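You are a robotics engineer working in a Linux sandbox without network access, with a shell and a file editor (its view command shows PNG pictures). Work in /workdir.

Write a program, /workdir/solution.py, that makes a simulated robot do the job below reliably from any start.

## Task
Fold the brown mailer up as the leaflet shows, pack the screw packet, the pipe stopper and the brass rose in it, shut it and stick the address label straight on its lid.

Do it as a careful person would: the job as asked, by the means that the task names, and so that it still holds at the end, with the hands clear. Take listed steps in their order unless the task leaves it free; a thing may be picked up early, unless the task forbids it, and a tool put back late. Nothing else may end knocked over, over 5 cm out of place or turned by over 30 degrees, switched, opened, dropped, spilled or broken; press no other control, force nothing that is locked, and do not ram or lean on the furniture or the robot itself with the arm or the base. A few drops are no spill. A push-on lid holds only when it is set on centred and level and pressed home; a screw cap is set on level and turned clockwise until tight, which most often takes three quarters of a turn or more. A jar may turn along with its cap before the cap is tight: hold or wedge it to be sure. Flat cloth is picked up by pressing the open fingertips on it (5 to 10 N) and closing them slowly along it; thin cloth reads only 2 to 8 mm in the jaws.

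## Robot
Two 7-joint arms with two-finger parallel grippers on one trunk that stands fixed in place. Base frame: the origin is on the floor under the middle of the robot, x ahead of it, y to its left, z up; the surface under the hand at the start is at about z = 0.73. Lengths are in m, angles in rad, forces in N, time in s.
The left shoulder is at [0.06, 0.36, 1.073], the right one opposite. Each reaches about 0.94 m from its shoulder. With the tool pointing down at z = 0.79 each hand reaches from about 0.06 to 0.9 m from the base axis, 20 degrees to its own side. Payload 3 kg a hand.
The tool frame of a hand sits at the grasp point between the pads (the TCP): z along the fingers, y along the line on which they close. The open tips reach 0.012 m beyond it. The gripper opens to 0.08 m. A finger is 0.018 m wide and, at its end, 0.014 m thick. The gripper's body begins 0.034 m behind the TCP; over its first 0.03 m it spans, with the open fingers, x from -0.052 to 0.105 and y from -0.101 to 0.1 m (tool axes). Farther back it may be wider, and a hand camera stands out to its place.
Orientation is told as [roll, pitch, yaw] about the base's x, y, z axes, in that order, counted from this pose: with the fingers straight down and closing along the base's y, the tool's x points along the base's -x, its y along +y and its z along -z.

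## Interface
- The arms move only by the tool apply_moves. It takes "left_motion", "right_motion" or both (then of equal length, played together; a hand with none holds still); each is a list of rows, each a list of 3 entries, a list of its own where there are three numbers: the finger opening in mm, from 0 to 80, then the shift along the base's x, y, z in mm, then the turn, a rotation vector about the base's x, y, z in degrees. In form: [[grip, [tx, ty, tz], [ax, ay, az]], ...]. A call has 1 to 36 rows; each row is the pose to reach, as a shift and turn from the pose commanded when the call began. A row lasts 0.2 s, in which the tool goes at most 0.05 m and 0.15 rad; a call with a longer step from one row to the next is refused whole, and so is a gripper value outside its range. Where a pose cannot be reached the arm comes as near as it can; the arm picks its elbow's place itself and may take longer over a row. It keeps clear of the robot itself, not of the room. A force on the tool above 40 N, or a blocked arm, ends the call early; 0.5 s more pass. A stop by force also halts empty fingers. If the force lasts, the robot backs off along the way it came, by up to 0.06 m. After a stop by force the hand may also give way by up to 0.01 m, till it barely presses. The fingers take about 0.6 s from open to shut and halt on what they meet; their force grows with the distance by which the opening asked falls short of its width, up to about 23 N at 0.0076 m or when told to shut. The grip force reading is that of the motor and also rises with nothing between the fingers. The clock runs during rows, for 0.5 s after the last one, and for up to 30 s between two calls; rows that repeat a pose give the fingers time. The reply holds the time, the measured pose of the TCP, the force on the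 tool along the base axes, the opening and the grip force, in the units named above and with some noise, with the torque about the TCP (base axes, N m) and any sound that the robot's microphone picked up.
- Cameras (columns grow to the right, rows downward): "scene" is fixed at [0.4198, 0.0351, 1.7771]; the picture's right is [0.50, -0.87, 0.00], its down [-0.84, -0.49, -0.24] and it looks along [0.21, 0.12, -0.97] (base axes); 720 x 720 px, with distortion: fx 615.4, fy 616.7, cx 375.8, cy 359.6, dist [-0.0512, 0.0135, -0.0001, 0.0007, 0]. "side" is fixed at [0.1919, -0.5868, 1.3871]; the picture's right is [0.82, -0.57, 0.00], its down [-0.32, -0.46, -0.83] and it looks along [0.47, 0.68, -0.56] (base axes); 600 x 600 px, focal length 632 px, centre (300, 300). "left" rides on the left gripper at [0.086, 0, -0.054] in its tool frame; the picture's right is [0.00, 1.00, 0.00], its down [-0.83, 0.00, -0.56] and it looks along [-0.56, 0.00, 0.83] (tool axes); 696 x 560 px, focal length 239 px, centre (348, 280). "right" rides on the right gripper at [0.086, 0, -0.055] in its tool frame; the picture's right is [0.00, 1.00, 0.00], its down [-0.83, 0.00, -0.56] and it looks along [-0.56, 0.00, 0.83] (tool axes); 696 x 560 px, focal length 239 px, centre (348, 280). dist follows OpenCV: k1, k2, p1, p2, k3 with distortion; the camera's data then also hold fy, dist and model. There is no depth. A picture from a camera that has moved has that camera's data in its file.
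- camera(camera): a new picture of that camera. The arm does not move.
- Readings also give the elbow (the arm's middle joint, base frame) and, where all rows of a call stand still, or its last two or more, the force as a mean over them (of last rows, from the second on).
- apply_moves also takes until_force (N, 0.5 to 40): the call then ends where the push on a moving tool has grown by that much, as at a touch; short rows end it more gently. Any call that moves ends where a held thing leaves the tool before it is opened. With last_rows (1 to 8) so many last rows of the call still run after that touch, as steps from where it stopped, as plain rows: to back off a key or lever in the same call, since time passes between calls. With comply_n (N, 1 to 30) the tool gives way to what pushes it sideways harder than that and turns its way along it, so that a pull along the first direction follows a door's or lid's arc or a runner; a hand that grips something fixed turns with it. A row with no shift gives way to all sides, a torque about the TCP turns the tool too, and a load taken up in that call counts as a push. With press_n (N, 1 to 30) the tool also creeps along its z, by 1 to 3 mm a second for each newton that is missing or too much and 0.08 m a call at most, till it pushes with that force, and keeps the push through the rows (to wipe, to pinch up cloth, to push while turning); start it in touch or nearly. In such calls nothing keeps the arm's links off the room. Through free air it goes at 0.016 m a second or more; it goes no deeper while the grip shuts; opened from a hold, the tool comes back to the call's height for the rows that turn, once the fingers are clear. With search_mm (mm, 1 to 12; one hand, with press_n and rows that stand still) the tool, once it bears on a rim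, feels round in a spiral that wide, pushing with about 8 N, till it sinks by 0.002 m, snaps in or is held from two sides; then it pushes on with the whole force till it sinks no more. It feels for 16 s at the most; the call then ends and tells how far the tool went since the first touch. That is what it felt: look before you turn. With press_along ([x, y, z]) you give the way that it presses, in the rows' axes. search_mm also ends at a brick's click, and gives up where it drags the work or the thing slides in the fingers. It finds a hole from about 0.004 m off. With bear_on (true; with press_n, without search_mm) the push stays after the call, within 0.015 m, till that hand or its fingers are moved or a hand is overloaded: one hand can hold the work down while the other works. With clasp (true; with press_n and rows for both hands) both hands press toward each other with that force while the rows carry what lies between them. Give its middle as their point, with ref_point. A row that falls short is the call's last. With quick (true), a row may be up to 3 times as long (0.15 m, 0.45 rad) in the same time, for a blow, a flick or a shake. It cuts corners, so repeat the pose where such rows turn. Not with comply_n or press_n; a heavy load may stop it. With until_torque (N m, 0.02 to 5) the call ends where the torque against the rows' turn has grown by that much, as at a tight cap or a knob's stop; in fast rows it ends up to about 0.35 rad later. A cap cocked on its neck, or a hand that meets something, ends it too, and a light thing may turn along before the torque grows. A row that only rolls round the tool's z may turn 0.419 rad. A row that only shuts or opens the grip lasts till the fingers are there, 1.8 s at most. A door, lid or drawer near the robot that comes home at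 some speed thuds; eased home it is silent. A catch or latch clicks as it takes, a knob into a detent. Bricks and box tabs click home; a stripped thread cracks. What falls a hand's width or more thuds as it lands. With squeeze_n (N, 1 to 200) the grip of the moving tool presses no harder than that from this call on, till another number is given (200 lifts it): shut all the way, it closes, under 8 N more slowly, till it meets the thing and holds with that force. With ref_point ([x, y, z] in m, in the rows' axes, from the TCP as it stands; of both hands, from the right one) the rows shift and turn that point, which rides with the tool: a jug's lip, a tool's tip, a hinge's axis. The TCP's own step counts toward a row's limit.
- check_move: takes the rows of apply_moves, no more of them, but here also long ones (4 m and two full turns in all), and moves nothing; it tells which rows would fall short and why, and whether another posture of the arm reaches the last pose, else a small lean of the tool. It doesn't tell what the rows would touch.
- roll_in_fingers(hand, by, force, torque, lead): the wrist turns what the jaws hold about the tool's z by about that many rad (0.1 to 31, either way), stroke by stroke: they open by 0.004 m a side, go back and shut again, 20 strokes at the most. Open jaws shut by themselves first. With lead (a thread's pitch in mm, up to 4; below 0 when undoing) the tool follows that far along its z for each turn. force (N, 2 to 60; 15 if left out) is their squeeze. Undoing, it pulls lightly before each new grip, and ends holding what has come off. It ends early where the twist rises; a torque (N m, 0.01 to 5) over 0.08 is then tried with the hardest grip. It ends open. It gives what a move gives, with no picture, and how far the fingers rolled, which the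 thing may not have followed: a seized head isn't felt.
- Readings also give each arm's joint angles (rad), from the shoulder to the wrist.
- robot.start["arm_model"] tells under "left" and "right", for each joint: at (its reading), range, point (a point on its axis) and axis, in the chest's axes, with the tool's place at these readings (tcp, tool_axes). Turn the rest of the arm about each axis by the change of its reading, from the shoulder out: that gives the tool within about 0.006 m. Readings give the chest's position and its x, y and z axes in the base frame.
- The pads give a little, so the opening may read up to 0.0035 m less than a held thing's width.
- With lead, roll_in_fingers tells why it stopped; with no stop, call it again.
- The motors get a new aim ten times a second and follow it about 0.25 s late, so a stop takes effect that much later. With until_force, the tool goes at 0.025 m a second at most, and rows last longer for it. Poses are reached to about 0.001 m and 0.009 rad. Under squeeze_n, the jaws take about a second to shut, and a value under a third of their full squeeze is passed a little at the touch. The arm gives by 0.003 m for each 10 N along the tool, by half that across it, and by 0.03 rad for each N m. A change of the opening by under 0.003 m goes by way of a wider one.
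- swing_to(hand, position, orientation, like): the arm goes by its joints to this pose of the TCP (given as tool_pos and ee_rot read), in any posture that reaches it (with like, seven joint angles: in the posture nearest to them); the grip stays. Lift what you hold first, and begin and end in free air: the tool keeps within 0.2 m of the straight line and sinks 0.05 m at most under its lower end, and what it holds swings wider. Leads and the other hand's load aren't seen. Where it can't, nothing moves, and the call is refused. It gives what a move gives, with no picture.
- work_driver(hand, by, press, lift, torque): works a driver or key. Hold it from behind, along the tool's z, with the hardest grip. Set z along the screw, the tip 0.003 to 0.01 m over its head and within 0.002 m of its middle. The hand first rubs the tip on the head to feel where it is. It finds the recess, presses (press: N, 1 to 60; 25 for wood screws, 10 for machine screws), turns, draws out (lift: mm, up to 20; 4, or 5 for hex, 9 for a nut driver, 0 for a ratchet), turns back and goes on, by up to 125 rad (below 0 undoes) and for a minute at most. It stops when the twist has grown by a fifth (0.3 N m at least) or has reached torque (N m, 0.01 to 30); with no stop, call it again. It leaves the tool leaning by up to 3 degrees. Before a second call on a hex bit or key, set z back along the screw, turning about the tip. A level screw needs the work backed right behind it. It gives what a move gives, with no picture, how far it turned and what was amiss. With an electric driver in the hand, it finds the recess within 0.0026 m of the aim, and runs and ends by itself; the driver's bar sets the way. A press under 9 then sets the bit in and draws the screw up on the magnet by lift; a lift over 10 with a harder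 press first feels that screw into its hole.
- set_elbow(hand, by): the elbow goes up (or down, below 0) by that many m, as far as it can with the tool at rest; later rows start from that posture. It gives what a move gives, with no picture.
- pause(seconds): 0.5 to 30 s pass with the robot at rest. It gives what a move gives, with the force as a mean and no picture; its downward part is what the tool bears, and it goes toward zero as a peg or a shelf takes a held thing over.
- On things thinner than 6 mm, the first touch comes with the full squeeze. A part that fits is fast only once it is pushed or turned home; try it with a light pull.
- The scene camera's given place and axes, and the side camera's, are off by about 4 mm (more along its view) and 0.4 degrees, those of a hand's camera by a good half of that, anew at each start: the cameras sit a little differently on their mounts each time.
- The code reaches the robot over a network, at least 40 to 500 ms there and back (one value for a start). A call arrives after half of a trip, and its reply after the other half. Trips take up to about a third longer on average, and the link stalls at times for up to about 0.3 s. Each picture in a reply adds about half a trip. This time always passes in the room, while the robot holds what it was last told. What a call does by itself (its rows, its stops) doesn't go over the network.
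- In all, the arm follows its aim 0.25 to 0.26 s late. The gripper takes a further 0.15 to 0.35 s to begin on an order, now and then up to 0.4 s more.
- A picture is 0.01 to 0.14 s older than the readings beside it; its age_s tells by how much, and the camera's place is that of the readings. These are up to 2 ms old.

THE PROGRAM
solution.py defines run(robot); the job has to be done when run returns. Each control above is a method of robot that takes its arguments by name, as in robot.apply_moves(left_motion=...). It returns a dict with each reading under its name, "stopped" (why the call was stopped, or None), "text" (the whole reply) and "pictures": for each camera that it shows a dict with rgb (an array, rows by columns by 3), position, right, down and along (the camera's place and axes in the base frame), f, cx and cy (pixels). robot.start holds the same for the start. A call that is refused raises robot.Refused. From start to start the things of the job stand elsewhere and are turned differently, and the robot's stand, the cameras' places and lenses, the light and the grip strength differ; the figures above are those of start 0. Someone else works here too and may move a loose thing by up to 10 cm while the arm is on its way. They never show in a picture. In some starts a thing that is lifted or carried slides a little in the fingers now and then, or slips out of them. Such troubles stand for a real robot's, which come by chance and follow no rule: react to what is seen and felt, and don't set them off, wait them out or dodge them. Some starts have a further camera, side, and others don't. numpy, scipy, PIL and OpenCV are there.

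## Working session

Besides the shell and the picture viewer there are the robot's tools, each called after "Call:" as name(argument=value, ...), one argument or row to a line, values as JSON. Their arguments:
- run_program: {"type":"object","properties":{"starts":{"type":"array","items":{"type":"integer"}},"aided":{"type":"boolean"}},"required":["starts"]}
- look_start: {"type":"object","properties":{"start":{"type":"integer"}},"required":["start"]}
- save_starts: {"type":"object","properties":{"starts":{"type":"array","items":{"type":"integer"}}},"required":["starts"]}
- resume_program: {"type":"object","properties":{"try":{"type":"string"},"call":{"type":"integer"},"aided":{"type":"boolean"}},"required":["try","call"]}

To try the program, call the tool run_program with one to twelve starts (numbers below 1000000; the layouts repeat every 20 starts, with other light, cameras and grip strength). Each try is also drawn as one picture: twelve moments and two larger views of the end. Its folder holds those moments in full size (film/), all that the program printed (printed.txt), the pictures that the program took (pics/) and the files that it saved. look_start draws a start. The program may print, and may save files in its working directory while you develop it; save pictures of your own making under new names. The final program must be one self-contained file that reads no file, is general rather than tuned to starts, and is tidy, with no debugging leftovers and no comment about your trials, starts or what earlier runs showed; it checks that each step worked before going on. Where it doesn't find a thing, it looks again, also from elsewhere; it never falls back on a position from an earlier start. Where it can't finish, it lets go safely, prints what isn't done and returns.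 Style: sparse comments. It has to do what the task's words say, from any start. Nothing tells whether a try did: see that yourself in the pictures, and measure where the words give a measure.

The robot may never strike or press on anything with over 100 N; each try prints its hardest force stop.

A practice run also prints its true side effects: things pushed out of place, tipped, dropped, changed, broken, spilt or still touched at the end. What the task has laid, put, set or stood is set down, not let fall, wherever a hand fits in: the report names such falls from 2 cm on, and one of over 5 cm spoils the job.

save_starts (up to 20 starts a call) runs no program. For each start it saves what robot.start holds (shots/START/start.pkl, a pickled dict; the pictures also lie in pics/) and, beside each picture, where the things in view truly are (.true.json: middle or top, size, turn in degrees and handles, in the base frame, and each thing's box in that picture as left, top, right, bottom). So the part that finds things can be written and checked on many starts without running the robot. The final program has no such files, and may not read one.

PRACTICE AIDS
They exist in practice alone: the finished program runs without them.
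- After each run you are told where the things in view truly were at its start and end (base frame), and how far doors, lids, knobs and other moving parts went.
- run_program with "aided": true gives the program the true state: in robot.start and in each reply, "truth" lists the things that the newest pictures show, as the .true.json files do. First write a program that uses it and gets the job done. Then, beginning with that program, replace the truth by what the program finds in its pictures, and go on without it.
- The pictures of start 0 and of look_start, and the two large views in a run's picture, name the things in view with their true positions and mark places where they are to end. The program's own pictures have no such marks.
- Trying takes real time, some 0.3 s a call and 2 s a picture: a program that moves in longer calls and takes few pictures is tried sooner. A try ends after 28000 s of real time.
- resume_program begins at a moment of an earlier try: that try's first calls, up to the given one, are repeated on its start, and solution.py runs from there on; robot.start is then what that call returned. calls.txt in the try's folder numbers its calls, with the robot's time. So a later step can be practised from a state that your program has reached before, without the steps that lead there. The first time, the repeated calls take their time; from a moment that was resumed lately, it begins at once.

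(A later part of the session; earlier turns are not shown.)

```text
truly, parts that move: brown mailer right lid wing turns from 90 (shut) to 0 (open) degrees: 0 at the start, 0 to 172 on the way, 89 at the end; brown mailer right back ear turns from 90 (shut) to 0 (open) degrees: 0 at the start, -24.2 to 147.6 on the way, 89.4 at the end; brown mailer right inner wall turns from 90 (shut) to 0 (open) degrees: -0 at the start, -0 to 109.3 on the way, 89.9 at the end; brown mailer right wall top turns from 90 (shut) to 0 (open) degrees: -0 at the start, -0.9 to 101.9 on the way, 89.4 at the end; brown mailer right outer wall turns from 90 (shut) to 0 (open) degrees: 0 at the start, -2.2 to 90.4 on the way, 89.5 at the end; brown mailer lid turns from 90 (shut) to 0 (open) degrees: -0 at the start, -0.8 to 91.7 on the way, 91.7 at the end; brown mailer back wall turns from 90 (shut) to 0 (open) degrees: -0 at the start, -0.1 to 146.6 on the way, 90.9 at the end; brown mailer tuck flap turns from 90 (shut) to 0 (open) degrees: -0 at the start, -0 to 113 on the way, 87.6 at the end
done

start 100: the program ran to its end; ended at 1059 s after 358 calls; force stops 1, the hardest at 46 N; side effects: none; picture: runs/089_start100/film.png
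truly, at the start (base frame, m): brown mailer middle [0.585, -0.014, 0.743], turned -90.0 degrees; screw packet middle [0.663, 0.37, 0.75], turned 72.0 degrees; brown mailer inside top [0.589, -0.014, 0.745], turned -90.0 degrees; pipe stopper middle [0.655, 0.289, 0.75], turned -81.0 degrees; brass rose middle [0.762, 0.161, 0.75], turned -32.0 degrees; address label middle [0.639, -0.314, 0.817], turned -90.0 degrees; label feeder middle [0.7, -0.314, 0.779], turned -90.0 degrees; brown mailer right inner wall middle [0.584, -0.196, 0.743], turned to -0.0 degrees (shut 90.0, open 0.0); brown mailer right wall top middle [0.584, -0.164, 0.743], turned to -0.0 degrees (shut 90.0, open 0.0); brown mailer right outer wall middle [0.584, -0.132, 0.743], turned to 0.0 degrees (shut 90.0, open 0.0); brown mailer right back ear middle [0.664, -0.121, 0.743], turned to 0.0 degrees (shut 90.0, open 0.0); brown mailer left inner wall middle [0.585, 0.169, 0.743], turned to -0.0 degrees (shut 90.0, open 0.0); brown mailer left wall top middle [0.585, 0.137, 0.743], turned to -0.0 degrees (shut 90.0, open 0.0); brown mailer right front ear middle [0.505, -0.121, 0.743], turned to -0.0 degrees (shut 90.0, open 0.0); brown mailer right lid wing middle [0.745, -0.113, 0.743], turned to 0.0 degrees (shut 90.0, open 0.0); brown mailer left front ear middle [0.506, 0.094, 0.743], turned to -0.0 degrees (shut 90.0, open 0.0)
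truly, at the end (base frame, m): brown mailer middle [0.568, -0.004, 0.743], turned -89.0 degrees; screw packet middle [0.597, -0.003, 0.753], turned 91.0 degrees; brown mailer inside top [0.572, -0.004, 0.745], turned -89.0 degrees; pipe stopper middle [0.555, 0.023, 0.753], turned -21.0 degrees; brass rose middle [0.557, -0.03, 0.753], turned 17.0 degrees; address label middle [0.563, -0.025, 0.802], turned -89.0 degrees; brown mailer right wall top middle [0.569, -0.09, 0.803], turned to 88.8 degrees (shut 90.0, open 0.0); brown mailer left wall top middle [0.567, 0.081, 0.803], turned to 89.2 degrees (shut 90.0, open 0.0); brown mailer right outer wall middle [0.569, -0.093, 0.773], turned to 89.5 degrees (shut 90.0, open 0.0); brown mailer right back ear middle [0.597, -0.089, 0.771], turned to 89.4 degrees (shut 90.0, open 0.0); brown mailer right lid wing middle [0.57, -0.081, 0.779], turned to 90.7 degrees (shut 90.0, open 0.0); brown mailer right inner wall middle [0.569, -0.086, 0.774], turned to 90.5 degrees (shut 90.0, open 0.0); brown mailer left outer wall middle [0.567, 0.084, 0.773], turned to 89.5 degrees (shut 90.0, open 0.0); brown mailer left back ear middle [0.596, 0.081, 0.771], turned to 89.4 degrees (shut 90.0, open 0.0); brown mailer right front ear middle [0.537, -0.09, 0.774], turned to 89.4 degrees (shut 90.0, open 0.0); brown mailer left lid wing middle [0.569, 0.072, 0.779], turned to 91.7 degrees (shut 90.0, open 0.0)
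truly, parts that move: brown mailer right inner wall turns from 90 (shut) to 0 (open) degrees: -0 at the start, -0 to 109.4 on the way, 90.5 at the end; brown mailer right wall top turns from 90 (shut) to 0 (open) degrees: -0 at the start, -0.9 to 107.4 on the way, 88.8 at the end; brown mailer right outer wall turns from 90 (shut) to 0 (open) degrees: 0 at the start, -0.3 to 90.4 on the way, 89.5 at the end; brown mailer right back ear turns from 90 (shut) to 0 (open) degrees: 0 at the start, -25.7 to 149.6 on the way, 89.4 at the end; brown mailer left inner wall turns from 90 (shut) to 0 (open) degrees: -0 at the start, -10 to 110 on the way, 90.1 at the end; brown mailer left wall top turns from 90 (shut) to 0 (open) degrees: -0 at the start, -0.8 to 103.1 on the way, 89.2 at the end; brown mailer right front ear turns from 90 (shut) to 0 (open) degrees: -0 at the start, -23.8 to 158 on the way, 89.4 at the end; brown mailer right lid wing turns from 90 (shut) to 0 (open) degrees: 0 at the start, 0 to 168.7 on the way, 90.7 at the end
done

start 102: the program ran to its end; ended at 972 s after 363 calls; force stops 0; side effects: none; picture: runs/089_start102/film.png
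truly, at the start (base frame, m): brown mailer middle [0.538, -0.14, 0.743], turned -90.0 degrees; screw packet middle [0.613, 0.215, 0.75], turned 27.0 degrees; brown mailer inside top [0.542, -0.14, 0.745], turned -90.0 degrees; pipe stopper middle [0.779, 0.132, 0.75], turned -18.0 degrees; brass rose middle [0.686, 0.204, 0.75], turned -171.0 degrees; address label middle [0.593, -0.44, 0.817], turned -90.0 degrees; brown mailer right front ear middle [0.459, -0.247, 0.743], turned to -0.0 degrees (shut 90.0, open 0.0); brown mailer right outer wall middle [0.538, -0.258, 0.743], turned to 0.0 degrees (shut 90.0, open 0.0); brown mailer front wall middle [0.457, -0.14, 0.743], turned to 0.0 degrees (shut 90.0, open 0.0); brown mailer right wall top middle [0.538, -0.291, 0.743], turned to -0.0 degrees (shut 90.0, open 0.0); brown mailer right inner wall middle [0.538, -0.323, 0.743], turned to -0.0 degrees (shut 90.0, open 0.0); brown mailer right back ear middle [0.618, -0.247, 0.743], turned to 0.0 degrees (shut 90.0, open 0.0); brown mailer left inner wall middle [0.538, 0.043, 0.743], turned to -0.0 degrees (shut 90.0, open 0.0); brown mailer back wall middle [0.619, -0.14, 0.743], turned to -0.0 degrees (shut 90.0, open 0.0); teal job board middle [0.613, -0.14, 0.736], turned -90.0 degrees; brown mailer left wall top middle [0.538, 0.011, 0.743], turned to -0.0 degrees (shut 90.0, open 0.0)
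truly, at the end (base frame, m): brown mailer middle [0.553, -0.126, 0.743], turned -87.0 degrees; screw packet middle [0.581, -0.123, 0.753], turned 92.0 degrees; brown mailer inside top [0.557, -0.126, 0.745], turned -87.0 degrees; pipe stopper middle [0.539, -0.101, 0.753], turned 33.0 degrees; brass rose middle [0.538, -0.156, 0.753], turned -130.0 degrees; address label middle [0.551, -0.148, 0.802], turned -88.0 degrees; brown mailer right wall top middle [0.557, -0.211, 0.803], turned to 89.4 degrees (shut 90.0, open 0.0); brown mailer left wall top middle [0.549, -0.041, 0.803], turned to 87.0 degrees (shut 90.0, open 0.0); brown mailer right outer wall middle [0.557, -0.214, 0.773], turned to 89.5 degrees (shut 90.0, open 0.0); brown mailer right back ear middle [0.585, -0.21, 0.771], turned to 89.4 degrees (shut 90.0, open 0.0); brown mailer right lid wing middle [0.558, -0.202, 0.779], turned to 91.9 degrees (shut 90.0, open 0.0); brown mailer right inner wall middle [0.556, -0.207, 0.774], turned to 89.9 degrees (shut 90.0, open 0.0); brown mailer left outer wall middle [0.549, -0.038, 0.773], turned to 89.5 degrees (shut 90.0, open 0.0); brown mailer right front ear middle [0.524, -0.213, 0.774], turned to 89.4 degrees (shut 90.0, open 0.0); brown mailer left back ear middle [0.577, -0.04, 0.771], turned to 89.4 degrees (shut 90.0, open 0.0); brown mailer left lid wing middle [0.551, -0.05, 0.779], turned to 91.3 degrees (shut 90.0, open 0.0)
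truly, parts that move: brown mailer right front ear turns from 90 (shut) to 0 (open) degrees: -0 at the start, -23 to 160.1 on the way, 89.4 at the end; brown mailer right outer wall turns from 90 (shut) to 0 (open) degrees: 0 at the start, -0.6 to 90.4 on the way, 89.5 at the end; brown mailer front wall turns from 90 (shut) to 0 (open) degrees: 0 at the start, 0 to 146.4 on the way, 83.5 at the end; brown mailer right wall top turns from 90 (shut) to 0 (open) degrees: -0 at the start, -0.9 to 98.6 on the way, 89.4 at the end; brown mailer right inner wall turns from 90 (shut) to 0 (open) degrees: -0 at the start, -0 to 109.5 on the way, 89.9 at the end; brown mailer right back ear turns from 90 (shut) to 0 (open) degrees: 0 at the start, -25.2 to 148.1 on the way, 89.4 at the end; brown mailer left inner wall turns from 90 (shut) to 0 (open) degrees: -0 at the start, -2.5 to 130.1 on the way, 92.3 at the end; brown mailer back wall turns from 90 (shut) to 0 (open) degrees: -0 at the start, -0.1 to 147 on the way, 90.8 at the end
done

start 114: the program ran to its end; ended at 927 s after 337 calls; force stops 0; side effects: none; picture: runs/089_start114/film.png
truly, at the start (base frame, m): brown mailer middle [0.588, -0.04, 0.743], turned -90.0 degrees; screw packet middle [0.734, 0.262, 0.75], turned -176.0 degrees; brown mailer inside top [0.592, -0.04, 0.745], turned -90.0 degrees; pipe stopper middle [0.83, 0.108, 0.75], turned 26.0 degrees; brass rose middle [0.836, 0.253, 0.75], turned 100.0 degrees; address label middle [0.643, -0.34, 0.817], turned -90.0 degrees; brown mailer right wall top middle [0.588, -0.191, 0.743], turned to -0.0 degrees (shut 90.0, open 0.0); brown mailer right outer wall middle [0.588, -0.158, 0.743], turned to 0.0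 degrees (shut 90.0, open 0.0); brown mailer right inner wall middle [0.588, -0.223, 0.743], turned to -0.0 degrees (shut 90.0, open 0.0); brown mailer left inner wall middle [0.588, 0.143, 0.743], turned to -0.0 degrees (shut 90.0, open 0.0); brown mailer right front ear middle [0.508, -0.147, 0.743], turned to -0.0 degrees (shut 90.0, open 0.0); brown mailer right back ear middle [0.668, -0.147, 0.743], turned to 0.0 degrees (shut 90.0, open 0.0); brown mailer left wall top middle [0.588, 0.111, 0.743], turned to -0.0 degrees (shut 90.0, open 0.0); label feeder middle [0.704, -0.34, 0.779], turned -90.0 degrees; brown mailer front wall middle [0.507, -0.04, 0.743], turned to 0.0 degrees (shut 90.0, open 0.0); brown mailer back wall middle [0.669, -0.04, 0.743], turned to -0.0 degrees (shut 90.0, open 0.0)
truly, at the end (base frame, m): brown mailer middle [0.568, -0.029, 0.743], turned -91.0 degrees; screw packet middle [0.595, -0.03, 0.753], turned -91.0 degrees; brown mailer inside top [0.572, -0.029, 0.745], turned -91.0 degrees; pipe stopper middle [0.556, -0.002, 0.753], turned 35.0 degrees; brass rose middle [0.553, -0.058, 0.753], turned 150.0 degrees; address label middle [0.567, -0.051, 0.802], turned -91.0 degrees; brown mailer right wall top middle [0.567, -0.114, 0.802], turned to 90.6 degrees (shut 90.0, open 0.0); brown mailer left wall top middle [0.569, 0.056, 0.803], turned to 89.8 degrees (shut 90.0, open 0.0); brown mailer right outer wall middle [0.567, -0.117, 0.773], turned to 89.5 degrees (shut 90.0, open 0.0); brown mailer right back ear middle [0.596, -0.114, 0.771], turned to 89.4 degrees (shut 90.0, open 0.0); brown mailer right lid wing middle [0.569, -0.106, 0.779], turned to 89.6 degrees (shut 90.0, open 0.0); brown mailer right inner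 wall middle [0.567, -0.11, 0.774], turned to 88.7 degrees (shut 90.0, open 0.0); brown mailer left outer wall middle [0.569, 0.06, 0.773], turned to 89.5 degrees (shut 90.0, open 0.0); brown mailer left back ear middle [0.598, 0.056, 0.771], turned to 89.4 degrees (shut 90.0, open 0.0); brown mailer right front ear middle [0.535, -0.114, 0.774], turned to 89.4 degrees (shut 90.0, open 0.0); brown mailer left lid wing middle [0.571, 0.048, 0.779], turned to 90.6 degrees (shut 90.0, open 0.0)
truly, parts that move: brown mailer right wall top turns from 90 (shut) to 0 (open) degrees: -0 at the start, -0.9 to 110.7 on the way, 90.6 at the end; brown mailer right outer wall turns from 90 (shut) to 0 (open) degrees: 0 at the start, -0.2 to 90.4 on the way, 89.5 at the end; brown mailer right inner wall turns from 90 (shut) to 0 (open) degrees: -0 at the start, -0.6 to 109.9 on the way, 88.7 at the end; brown mailer left inner wall turns from 90 (shut) to 0 (open) degrees: -0 at the start, -7.1 to 106.1 on the way, 89.5 at the end; brown mailer right front ear turns from 90 (shut) to 0 (open) degrees: -0 at the start, -25.7 to 157.1 on the way, 89.4 at the end; brown mailer right back ear turns from 90 (shut) to 0 (open) degrees: 0 at the start, -24.8 to 147.9 on the way, 89.4 at the end; brown mailer left wall top turns from 90 (shut) to 0 (open) degrees: -0 at the start, -0.8 to 108.5 on the way, 89.8 at the end; brown mailer front wall turns from 90 (shut) to 0 (open) degrees: 0 at the start, 0 to 147.4 on the way, 83.8 at the end
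done

start 119: the program ran to its end; ended at 851 s after 330 calls; force stops 0; side effects: none; picture: runs/089_start119/film.png
truly, at the start (base frame, m): brown mailer middle [0.588, -0.09, 0.743], turned -90.0 degrees; screw packet middle [0.713, 0.118, 0.75], turned 52.0 degrees; brown mailer inside top [0.592, -0.09, 0.745], turned -90.0 degrees; pipe stopper middle [0.543, 0.16, 0.75], turned 122.0 degrees; brass rose middle [0.652, 0.289, 0.75], turned 151.0 degrees; address label middle [0.643, -0.39, 0.817], turned -90.0 degrees; brown mailer right wall top middle [0.588, -0.241, 0.743], turned to -0.0 degrees (shut 90.0, open 0.0); brown mailer right inner wall middle [0.588, -0.273, 0.743], turned to -0.0 degrees (shut 90.0, open 0.0); brown mailer right outer wall middle [0.588, -0.208, 0.743], turned to 0.0 degrees (shut 90.0, open 0.0); brown mailer right front ear middle [0.509, -0.197, 0.743], turned to -0.0 degrees (shut 90.0, open 0.0); brown mailer left inner wall middle [0.588, 0.093, 0.743], turned to -0.0 degrees (shut 90.0, open 0.0); brown mailer right back ear middle [0.668, -0.197, 0.743], turned to 0.0 degrees (shut 90.0, open 0.0); brown mailer left wall top middle [0.588, 0.061, 0.743], turned to -0.0 degrees (shut 90.0, open 0.0); label feeder middle [0.704, -0.39, 0.779], turned -90.0 degrees; brown mailer left outer wall middle [0.588, 0.028, 0.743], turned to 0.0 degrees (shut 90.0, open 0.0); brown mailer left front ear middle [0.508, 0.018, 0.743], turned to -0.0 degrees (shut 90.0, open 0.0)
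truly, at the end (base frame, m): brown mailer middle [0.552, -0.078, 0.743], turned -89.0 degrees; screw packet middle [0.58, -0.078, 0.753], turned 89.0 degrees; brown mailer inside top [0.556, -0.078, 0.745], turned -89.0 degrees; pipe stopper middle [0.538, -0.053, 0.753], turned -177.0 degrees; brass rose middle [0.538, -0.103, 0.753], turned -158.0 degrees; address label middle [0.548, -0.101, 0.802], turned -89.0 degrees; brown mailer right wall top middle [0.554, -0.164, 0.803], turned to 89.0 degrees (shut 90.0, open 0.0); brown mailer left wall top middle [0.55, 0.007, 0.803], turned to 88.8 degrees (shut 90.0, open 0.0); brown mailer right outer wall middle [0.554, -0.167, 0.773], turned to 89.5 degrees (shut 90.0, open 0.0); brown mailer left outer wall middle [0.55, 0.01, 0.773], turned to 89.5 degrees (shut 90.0, open 0.0); brown mailer right lid wing middle [0.555, -0.156, 0.779], turned to 89.0 degrees (shut 90.0, open 0.0); brown mailer right back ear middle [0.583, -0.163, 0.771], turned to 89.4 degrees (shut 90.0, open 0.0); brown mailer right inner wall middle [0.554, -0.16, 0.774], turned to 90.3 degrees (shut 90.0, open 0.0); brown mailer left back ear middle [0.579, 0.007, 0.771], turned to 89.4 degrees (shut 90.0, open 0.0); brown mailer left lid wing middle [0.552, -0.001, 0.779], turned to 89.0 degrees (shut 90.0, open 0.0); brown mailer left inner wall middle [0.551, 0.003, 0.774], turned to 90.5 degrees (shut 90.0, open 0.0)
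truly, parts that move: brown mailer right wall top turns from 90 (shut) to 0 (open) degrees: -0 at the start, -0.9 to 106.9 on the way, 89 at the end; brown mailer right inner wall turns from 90 (shut) to 0 (open) degrees: -0 at the start, -0 to 110 on the way, 90.3 at the end; brown mailer right outer wall turns from 90 (shut) to 0 (open) degrees: 0 at the start, -2.5 to 90.4 on the way, 89.5 at the end; brown mailer right front ear turns from 90 (shut) to 0 (open) degrees: -0 at the start, -26.2 to 157.5 on the way, 89.4 at the end; brown mailer left inner wall turns from 90 (shut) to 0 (open) degrees: -0 at the start, -6.9 to 108.8 on the way, 90.5 at the end; brown mailer right back ear turns from 90 (shut) to 0 (open) degrees: 0 at the start, -23.9 to 147.9 on the way, 89.4 at the end; brown mailer left wall top turns from 90 (shut) to 0 (open) degrees: -0 at the start, -0.8 to 113.9 on the way, 88.8 at the end; brown mailer left outer wall turns from 90 (shut) to 0 (open) degrees: 0 at the start, -0.4 to 90.4 on the way, 89.5 at the end
done

start 111: the program ran to its end; ended at 38 s after 28 calls; force stops 0; side effects: none; picture: runs/089_start111/film.png
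truly, at the start (base frame, m): brown mailer middle [0.443, -0.021, 0.743], turned -82.0 degrees; screw packet middle [0.692, 0.189, 0.75], turned -159.0 degrees; brown mailer inside top [0.447, -0.02, 0.745], turned -82.0 degrees; pipe stopper middle [0.531, 0.294, 0.75], turned 165.0 degrees; brass rose middle [0.606, 0.294, 0.75], turned -167.0 degrees; address label middle [0.496, -0.386, 0.817], turned -90.0 degrees; brown mailer left lid wing middle [0.589, 0.098, 0.743], turned to 0.0 degrees (shut 90.0, open 0.0); brown mailer left back ear middle [0.507, 0.096, 0.743], turned to 0.0 degrees (shut 90.0, open 0.0); brown mailer right lid wing middle [0.615, -0.097, 0.743], turned to 0.0 degrees (shut 90.0, open 0.0); brown mailer left inner wall middle [0.419, 0.161, 0.743], turned to -0.0 degrees (shut 90.0, open 0.0); brown mailer right back ear middle [0.536, -0.117, 0.743], turned to 0.0 degrees (shut 90.0, open 0.0); leaflet middle [0.846, -0.098, 0.863], turned -90.0 degrees; brown mailer left wall top middle [0.423, 0.129, 0.743], turned to -0.0 degrees (shut 90.0, open 0.0); brown mailer left outer wall middle [0.427, 0.096, 0.743], turned to 0.0 degrees (shut 90.0, open 0.0); teal job board middle [0.514, -0.086, 0.736], turned -90.0 degrees; brown mailer lid middle [0.602, 0.001, 0.743], turned to -0.0 degrees (shut 90.0, open 0.0)
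truly, at the end (base frame, m): brown mailer middle [0.443, -0.021, 0.743], turned -82.0 degrees; screw packet middle [0.692, 0.189, 0.75], turned -159.0 degrees; brown mailer inside top [0.447, -0.02, 0.745], turned -82.0 degrees; pipe stopper middle [0.531, 0.294, 0.75], turned 165.0 degrees; brass rose middle [0.606, 0.294, 0.75], turned -167.0 degrees; address label middle [0.496, -0.386, 0.817], turned -90.0 degrees; brown mailer left inner wall middle [0.419, 0.161, 0.743], turned to -0.0 degrees (shut 90.0, open 0.0); brown mailer right inner wall middle [0.467, -0.202, 0.743], turned to -0.0 degrees (shut 90.0, open 0.0); brown mailer left wall top middle [0.423, 0.129, 0.743], turned to -0.0 degrees (shut 90.0, open 0.0); brown mailer right wall top middle [0.463, -0.17, 0.743], turned to -0.0 degrees (shut 90.0, open 0.0); brown mailer left outer wall middle [0.427, 0.096, 0.743], turned to 0.0 degrees (shut 90.0, open 0.0); brown mailer right outer wall middle [0.458, -0.138, 0.743], turned to 0.0 degrees (shut 90.0, open 0.0); brown mailer left back ear middle [0.507, 0.096, 0.743], turned to 0.0 degrees (shut 90.0, open 0.0); brown mailer right back ear middle [0.536, -0.117, 0.743], turned to 0.0 degrees (shut 90.0, open 0.0); brown mailer left front ear middle [0.35, 0.075, 0.743], turned to -0.0 degrees (shut 90.0, open 0.0); brown mailer right front ear middle [0.378, -0.138, 0.743], turned to -0.0 degrees (shut 90.0, open 0.0)
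truly, parts that move: brown mailer left lid wing turns from 90 (shut) to 0 (open) degrees: 0 at the start, 0 to 0 on the way, 0 at the end; brown mailer left back ear turns from 90 (shut) to 0 (open) degrees: 0 at the start, 0 to 0 on the way, 0 at the end; brown mailer right lid wing turns from 90 (shut) to 0 (open) degrees: 0 at the start, 0 to 0 on the way, 0 at the end; brown mailer left inner wall turns from 90 (shut) to 0 (open) degrees: -0 at the start, -0 to -0 on the way, -0 at the end; brown mailer right back ear turns from 90 (shut) to 0 (open) degrees: 0 at the start, 0 to 0 on the way, 0 at the end; brown mailer left wall top turns from 90 (shut) to 0 (open) degrees: -0 at the start, -0 to -0 on the way, -0 at the end; brown mailer left outer wall turns from 90 (shut) to 0 (open) degrees: 0 at the start, 0 to 0 on the way, 0 at the end; brown mailer lid turns from 90 (shut) to 0 (open) degrees: -0 at the start, -0 to -0 on the way, -0 at the end
stopped (the flat mailer is not to be seen); not done: find the label; crease the front wall; draw the mailer

start 106: the program ran to its end; ended at 25 s after 12 calls; force stops 0; side effects: none; picture: runs/089_start106/film.png
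truly, at the start (base frame, m): brown mailer middle [0.488, 0.06, 0.743], turned -90.0 degrees; screw packet middle [0.6, 0.247, 0.75], turned 53.0 degrees; brown mailer inside top [0.492, 0.06, 0.745], turned -90.0 degrees; pipe stopper middle [0.542, 0.409, 0.75], turned -90.0 degrees; brass rose middle [0.61, 0.332, 0.75], turned 151.0 degrees; address label middle [0.543, -0.24, 0.817], turned -90.0 degrees; brown mailer right outer wall middle [0.488, -0.058, 0.743], turned to 0.0 degrees (shut 90.0, open 0.0); brown mailer right wall top middle [0.488, -0.091, 0.743], turned to -0.0 degrees (shut 90.0, open 0.0); brown mailer right front ear middle [0.408, -0.047, 0.743], turned to -0.0 degrees (shut 90.0, open 0.0); brown mailer right inner wall middle [0.488, -0.123, 0.743], turned to -0.0 degrees (shut 90.0, open 0.0); brown mailer right back ear middle [0.568, -0.047, 0.743], turned to 0.0 degrees (shut 90.0, open 0.0); brown mailer front wall middle [0.407, 0.06, 0.743], turned to 0.0 degrees (shut 90.0, open 0.0); brown mailer back wall middle [0.569, 0.06, 0.743], turned to -0.0 degrees (shut 90.0, open 0.0); teal job board middle [0.563, 0.06, 0.736], turned -90.0 degrees; brown mailer right lid wing middle [0.649, -0.038, 0.743], turned to 0.0 degrees (shut 90.0, open 0.0); label feeder middle [0.604, -0.24, 0.779], turned -90.0 degrees
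truly, at the end (base frame, m): brown mailer middle [0.488, 0.06, 0.743], turned -90.0 degrees; screw packet middle [0.6, 0.247, 0.75], turned 53.0 degrees; brown mailer inside top [0.492, 0.06, 0.745], turned -90.0 degrees; pipe stopper middle [0.542, 0.409, 0.75], turned -90.0 degrees; brass rose middle [0.61, 0.332, 0.75], turned 151.0 degrees; address label middle [0.543, -0.24, 0.817], turned -90.0 degrees; brown mailer right inner wall middle [0.488, -0.123, 0.743], turned to -0.0 degrees (shut 90.0, open 0.0); brown mailer left inner wall middle [0.488, 0.243, 0.743], turned to -0.0 degrees (shut 90.0, open 0.0); brown mailer right wall top middle [0.488, -0.091, 0.743], turned to -0.0 degrees (shut 90.0, open 0.0); brown mailer left wall top middle [0.488, 0.211, 0.743], turned to -0.0 degrees (shut 90.0, open 0.0); brown mailer right outer wall middle [0.488, -0.058, 0.743], turned to 0.0 degrees (shut 90.0, open 0.0); brown mailer left outer wall middle [0.488, 0.178, 0.743], turned to 0.0 degrees (shut 90.0, open 0.0); label feeder middle [0.604, -0.24, 0.779], turned -90.0 degrees; brown mailer right back ear middle [0.568, -0.047, 0.743], turned to 0.0 degrees (shut 90.0, open 0.0); brown mailer left back ear middle [0.568, 0.168, 0.743], turned to 0.0 degrees (shut 90.0, open 0.0); brown mailer right front ear middle [0.408, -0.047, 0.743], turned to -0.0 degrees (shut 90.0, open 0.0)
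truly, parts that move: brown mailer right outer wall turns from 90 (shut) to 0 (open) degrees: 0 at the start, 0 to 0 on the way, 0 at the end; brown mailer right wall top turns from 90 (shut) to 0 (open) degrees: -0 at the start, -0 to -0 on the way, -0 at the end; brown mailer right front ear turns from 90 (shut) to 0 (open) degrees: -0 at the start, -0 to -0 on the way, -0 at the end; brown mailer right inner wall turns from 90 (shut) to 0 (open) degrees: -0 at the start, -0 to -0 on the way, -0 at the end; brown mailer right back ear turns from 90 (shut) to 0 (open) degrees: 0 at the start, 0 to 0 on the way, 0 at the end; brown mailer front wall turns from 90 (shut) to 0 (open) degrees: 0 at the start, 0 to 0 on the way, 0 at the end; brown mailer back wall turns from 90 (shut) to 0 (open) degrees: -0 at the start, -0 to -0 on the way, -0 at the end; brown mailer right lid wing turns from 90 (shut) to 0 (open) degrees: 0 at the start, 0 to 0 on the way, 0 at the end
stopped (it found no way there; nothing moved); not done: find the label; crease the front wall; draw the mail

start 108: the program ran to its end; ended at 910 s after 323 calls; force stops 0; side effects: none; picture: runs/089_start108/film.png
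truly, at the start (base frame, m): brown mailer middle [0.438, -0.04, 0.743], turned -90.0 degrees; screw packet middle [0.523, 0.224, 0.75], turned -109.0 degrees; brown mailer inside top [0.442, -0.04, 0.745], turned -90.0 degrees; pipe stopper middle [0.415, 0.3, 0.75], turned -7.0 degrees; brass rose middle [0.649, 0.3, 0.75], turned -109.0 degrees; address label middle [0.493, -0.34, 0.817], turned -90.0 degrees; brown mailer right lid wing middle [0.599, -0.138, 0.743], turned to 0.0 degrees (shut 90.0, open 0.0); brown mailer right back ear middle [0.518, -0.147, 0.743], turned to 0.0 degrees (shut 90.0, open 0.0); label feeder middle [0.554, -0.34, 0.779], turned -90.0 degrees; brown mailer right wall top middle [0.438, -0.191, 0.743], turned to -0.0 degrees (shut 90.0, open 0.0); brown mailer right outer wall middle [0.438, -0.158, 0.743], turned to 0.0 degrees (shut 90.0, open 0.0); brown mailer right inner wall middle [0.438, -0.223, 0.743], turned to -0.0 degrees (shut 90.0, open 0.0); brown mailer lid middle [0.598, -0.04, 0.743], turned to -0.0 degrees (shut 90.0, open 0.0); brown mailer back wall middle [0.519, -0.04, 0.743], turned to -0.0 degrees (shut 90.0, open 0.0); teal job board middle [0.513, -0.04, 0.736], turned -90.0 degrees; brown mailer tuck flap middle [0.674, -0.04, 0.743], turned to -0.0 degrees (shut 90.0, open 0.0)
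truly, at the end (base frame, m): brown mailer middle [0.456, -0.03, 0.743], turned -90.0 degrees; screw packet middle [0.484, -0.029, 0.753], turned -90.0 degrees; brown mailer inside top [0.46, -0.03, 0.745], turned -90.0 degrees; pipe stopper middle [0.443, -0.001, 0.753], turned 42.0 degrees; brass rose middle [0.442, -0.06, 0.753], turned -59.0 degrees; address label middle [0.454, -0.052, 0.802], turned -90.0 degrees; brown mailer right wall top middle [0.456, -0.115, 0.803], turned to 88.2 degrees (shut 90.0, open 0.0); brown mailer left wall top middle [0.456, 0.056, 0.803], turned to 89.8 degrees (shut 90.0, open 0.0); brown mailer right outer wall middle [0.456, -0.118, 0.773], turned to 89.5 degrees (shut 90.0, open 0.0); brown mailer right back ear middle [0.485, -0.115, 0.771], turned to 89.5 degrees (shut 90.0, open 0.0); brown mailer right lid wing middle [0.457, -0.107, 0.779], turned to 89.2 degrees (shut 90.0, open 0.0); brown mailer right inner wall middle [0.456, -0.111, 0.774], turned to 91.1 degrees (shut 90.0, open 0.0); brown mailer left outer wall middle [0.456, 0.059, 0.773], turned to 89.5 degrees (shut 90.0, open 0.0); brown mailer left back ear middle [0.485, 0.056, 0.771], turned to 89.5 degrees (shut 90.0, open 0.0); brown mailer right front ear middle [0.424, -0.115, 0.774], turned to 89.4 degrees (shut 90.0, open 0.0); brown mailer left lid wing middle [0.457, 0.047, 0.779], turned to 91.0 degrees (shut 90.0, open 0.0)
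truly, parts that move: brown mailer right lid wing turns from 90 (shut) to 0 (open) degrees: 0 at the start, 0 to 172 on the way, 89.2 at the end; brown mailer right back ear turns from 90 (shut) to 0 (open) degrees: 0 at the start, -27.5 to 150.1 on the way, 89.5 at the end; brown mailer right wall top turns from 90 (shut) to 0 (open) degrees: -0 at the start, -1 to 91.4 on the way, 88.2 at the end; brown mailer right outer wall turns from 90 (shut) to 0 (open) degrees: 0 at the start, -0.2 to 90.5 on the way, 89.5 at the end; brown mailer right inner wall turns from 90 (shut) to 0 (open) degrees: -0 at the start, -1.1 to 129.8 on the way, 91.1 at the end; brown mailer lid turns from 90 (shut) to 0 (open) degrees: -0 at the start, -1.3 to 91.4 on the way, 91.4 at the end; brown mailer back wall turns from 90 (shut) to 0 (open) degrees: -0 at the start, -0.1 to 147.7 on the way, 91.2 at the end; brown mailer tuck flap turns from 90 (shut) to 0 (open) degrees: -0 at the start, -0 to 110 on the way, 87.9 at the end
done

start 117: the program ran to its end; ended at 838 s after 333 calls; force stops 0; side effects: none; picture: runs/089_start117/film.png
truly, at the start (base frame, m): brown mailer middle [0.488, -0.14, 0.743], turned -90.0 degrees; screw packet middle [0.428, 0.178, 0.75], turned -120.0 degrees; brown mailer inside top [0.492, -0.14, 0.745], turned -90.0 degrees; pipe stopper middle [0.688, 0.087, 0.75], turned 113.0 degrees; brass rose middle [0.419, 0.105, 0.75], turned 163.0 degrees; address label middle [0.543, -0.44, 0.817], turned -90.0 degrees; brown mailer left inner wall middle [0.488, 0.043, 0.743], turned to -0.0 degrees (shut 90.0, open 0.0); label feeder middle [0.604, -0.44, 0.779], turned -90.0 degrees; brown mailer left wall top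 middle [0.488, 0.011, 0.743], turned to -0.0 degrees (shut 90.0, open 0.0); brown mailer left outer wall middle [0.488, -0.022, 0.743], turned to 0.0 degrees (shut 90.0, open 0.0); brown mailer left back ear middle [0.568, -0.032, 0.743], turned to 0.0 degrees (shut 90.0, open 0.0); brown mailer right back ear middle [0.568, -0.247, 0.743], turned to 0.0 degrees (shut 90.0, open 0.0); brown mailer right inner wall middle [0.488, -0.323, 0.743], turned to -0.0 degrees (shut 90.0, open 0.0); brown mailer right wall top middle [0.488, -0.291, 0.743], turned to -0.0 degrees (shut 90.0, open 0.0); brown mailer right lid wing middle [0.649, -0.238, 0.743], turned to 0.0 degrees (shut 90.0, open 0.0); brown mailer right outer wall middle [0.488, -0.258, 0.743], turned to 0.0 degrees (shut 90.0, open 0.0)
truly, at the end (base frame, m): brown mailer middle [0.5, -0.13, 0.743], turned -88.0 degrees; screw packet middle [0.528, -0.129, 0.753], turned -88.0 degrees; brown mailer inside top [0.503, -0.13, 0.745], turned -88.0 degrees; brass rose middle [0.486, -0.155, 0.753], turned -125.0 degrees; address label middle [0.497, -0.153, 0.802], turned -87.0 degrees; brown mailer right wall top middle [0.503, -0.216, 0.803], turned to 87.9 degrees (shut 90.0, open 0.0); brown mailer left wall top middle [0.496, -0.045, 0.803], turned to 77.6 degrees (shut 90.0, open 0.0); brown mailer right outer wall middle [0.503, -0.219, 0.773], turned to 89.5 degrees (shut 90.0, open 0.0); brown mailer right back ear middle [0.532, -0.214, 0.771], turned to 89.5 degrees (shut 90.0, open 0.0); brown mailer right lid wing middle [0.504, -0.207, 0.779], turned to 91.9 degrees (shut 90.0, open 0.0); brown mailer right inner wall middle [0.503, -0.212, 0.774], turned to 91.4 degrees (shut 90.0, open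 0.0); brown mailer left outer wall middle [0.496, -0.042, 0.773], turned to 89.7 degrees (shut 90.0, open 0.0); brown mailer left back ear middle [0.524, -0.044, 0.771], turned to 89.5 degrees (shut 90.0, open 0.0); brown mailer left inner wall middle [0.496, -0.049, 0.775], turned to 101.5 degrees (shut 90.0, open 0.0); brown mailer right front ear middle [0.471, -0.217, 0.774], turned to 89.4 degrees (shut 90.0, open 0.0); brown mailer left lid wing middle [0.497, -0.053, 0.779], turned to 89.0 degrees (shut 90.0, open 0.0)
truly, parts that move: brown mailer left inner wall turns from 90 (shut) to 0 (open) degrees: -0 at the start, -0 to 131.1 on the way, 101.5 at the end; brown mailer left wall top turns from 90 (shut) to 0 (open) degrees: -0 at the start, -0.8 to 81.3 on the way, 77.6 at the end; brown mailer left outer wall turns from 90 (shut) to 0 (open) degrees: 0 at the start, -0.5 to 90.5 on the way, 89.7 at the end; brown mailer left back ear turns from 90 (shut) to 0 (open) degrees: 0 at the start, -25.8 to 147.1 on the way, 89.5 at the end; brown mailer right back ear turns from 90 (shut) to 0 (open) degrees: 0 at the start, -25.8 to 151.2 on the way, 89.5 at the end; brown mailer right inner wall turns from 90 (shut) to 0 (open) degrees: -0 at the start, -0 to 109.7 on the way, 91.4 at the end; brown mailer right wall top turns from 90 (shut) to 0 (open) degrees: -0 at the start, -1 to 104.7 on the way, 87.9 at the end; brown mailer right lid wing turns from 90 (shut) to 0 (open) degrees: 0 at the start, 0 to 171.5 on the way, 91.9 at the end
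done

start 112: the program ran to its end; ended at 840 s after 329 calls; force stops 0; side effects: none; picture: runs/089_start112/film.png
truly, at the start (base frame, m): brown mailer middle [0.486, -0.077, 0.743], turned -90.0 degrees; screw packet middle [0.59, 0.135, 0.75], turned -26.0 degrees; brown mailer inside top [0.49, -0.077, 0.745], turned -90.0 degrees; pipe stopper middle [0.515, 0.229, 0.75], turned -46.0 degrees; brass rose middle [0.743, 0.204, 0.75], turned -23.0 degrees; address label middle [0.543, -0.377, 0.817], turned -90.0 degrees; brown mailer right back ear middle [0.567, -0.184, 0.743], turned to 0.0 degrees (shut 90.0, open 0.0); brown mailer right lid wing middle [0.648, -0.174, 0.743], turned to 0.0 degrees (shut 90.0, open 0.0); label feeder middle [0.604, -0.376, 0.779], turned -90.0 degrees; brown mailer right wall top middle [0.487, -0.228, 0.743], turned to -0.0 degrees (shut 90.0, open 0.0); brown mailer right outer wall middle [0.487, -0.195, 0.743], turned to 0.0 degrees (shut 90.0, open 0.0); brown mailer right inner wall middle [0.487, -0.26, 0.743], turned to -0.0 degrees (shut 90.0, open 0.0); brown mailer lid middle [0.647, -0.076, 0.743], turned to -0.0 degrees (shut 90.0, open 0.0); brown mailer back wall middle [0.567, -0.076, 0.743], turned to -0.0 degrees (shut 90.0, open 0.0); teal job board middle [0.561, -0.076, 0.736], turned -90.0 degrees; brown mailer tuck flap middle [0.722, -0.075, 0.743], turned to -0.0 degrees (shut 90.0, open 0.0)
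truly, at the end (base frame, m): brown mailer middle [0.505, -0.067, 0.743], turned -90.0 degrees; screw packet middle [0.532, -0.066, 0.753], turned 90.0 degrees; brown mailer inside top [0.509, -0.067, 0.745], turned -90.0 degrees; pipe stopper middle [0.492, -0.04, 0.753], turned 2.0 degrees; brass rose middle [0.493, -0.099, 0.753], turned 27.0 degrees; address label middle [0.507, -0.087, 0.802], turned -90.0 degrees; brown mailer right wall top middle [0.505, -0.152, 0.802], turned to 90.5 degrees (shut 90.0, open 0.0); brown mailer left wall top middle [0.506, 0.018, 0.803], turned to 89.3 degrees (shut 90.0, open 0.0); brown mailer right outer wall middle [0.505, -0.155, 0.773], turned to 89.5 degrees (shut 90.0, open 0.0); brown mailer right back ear middle [0.533, -0.152, 0.771], turned to 89.4 degrees (shut 90.0, open 0.0); brown mailer right lid wing middle [0.507, -0.144, 0.779], turned to 90.5 degrees (shut 90.0, open 0.0); brown mailer left outer wall middle [0.506, 0.022, 0.773], turned to 89.5 degrees (shut 90.0, open 0.0); brown mailer right inner wall middle [0.505, -0.148, 0.774], turned to 88.8 degrees (shut 90.0, open 0.0); brown mailer left back ear middle [0.535, 0.018, 0.771], turned to 89.4 degrees (shut 90.0, open 0.0); brown mailer right front ear middle [0.473, -0.152, 0.774], turned to 89.4 degrees (shut 90.0, open 0.0); brown mailer left lid wing middle [0.508, 0.01, 0.779], turned to 91.6 degrees (shut 90.0, open 0.0)
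truly, parts that move: brown mailer right back ear turns from 90 (shut) to 0 (open) degrees: 0 at the start, -25.5 to 149 on the way, 89.4 at the end; brown mailer right lid wing turns from 90 (shut) to 0 (open) degrees: 0 at the start, 0 to 168.3 on the way, 90.5 at the end; brown mailer right wall top turns from 90 (shut) to 0 (open) degrees: -0 at the start, -1 to 105.1 on the way, 90.5 at the end; brown mailer right outer wall turns from 90 (shut) to 0 (open) degrees: 0 at the start, -0.4 to 90.3 on the way, 89.5 at the end; brown mailer right inner wall turns from 90 (shut) to 0 (open) degrees: -0 at the start, -0 to 109 on the way, 88.8 at the end; brown mailer lid turns from 90 (shut) to 0 (open) degrees: -0 at the start, -0.6 to 92.1 on the way, 92.1 at the end; brown mailer back wall turns from 90 (shut) to 0 (open) degrees: -0 at the start, -0.1 to 147.1 on the way, 90.6 at the end; brown mailer tuck flap turns from 90 (shut) to 0 (open) degrees: -0 at the start, -0 to 110.4 on the way, 87.2 at the end
done
```

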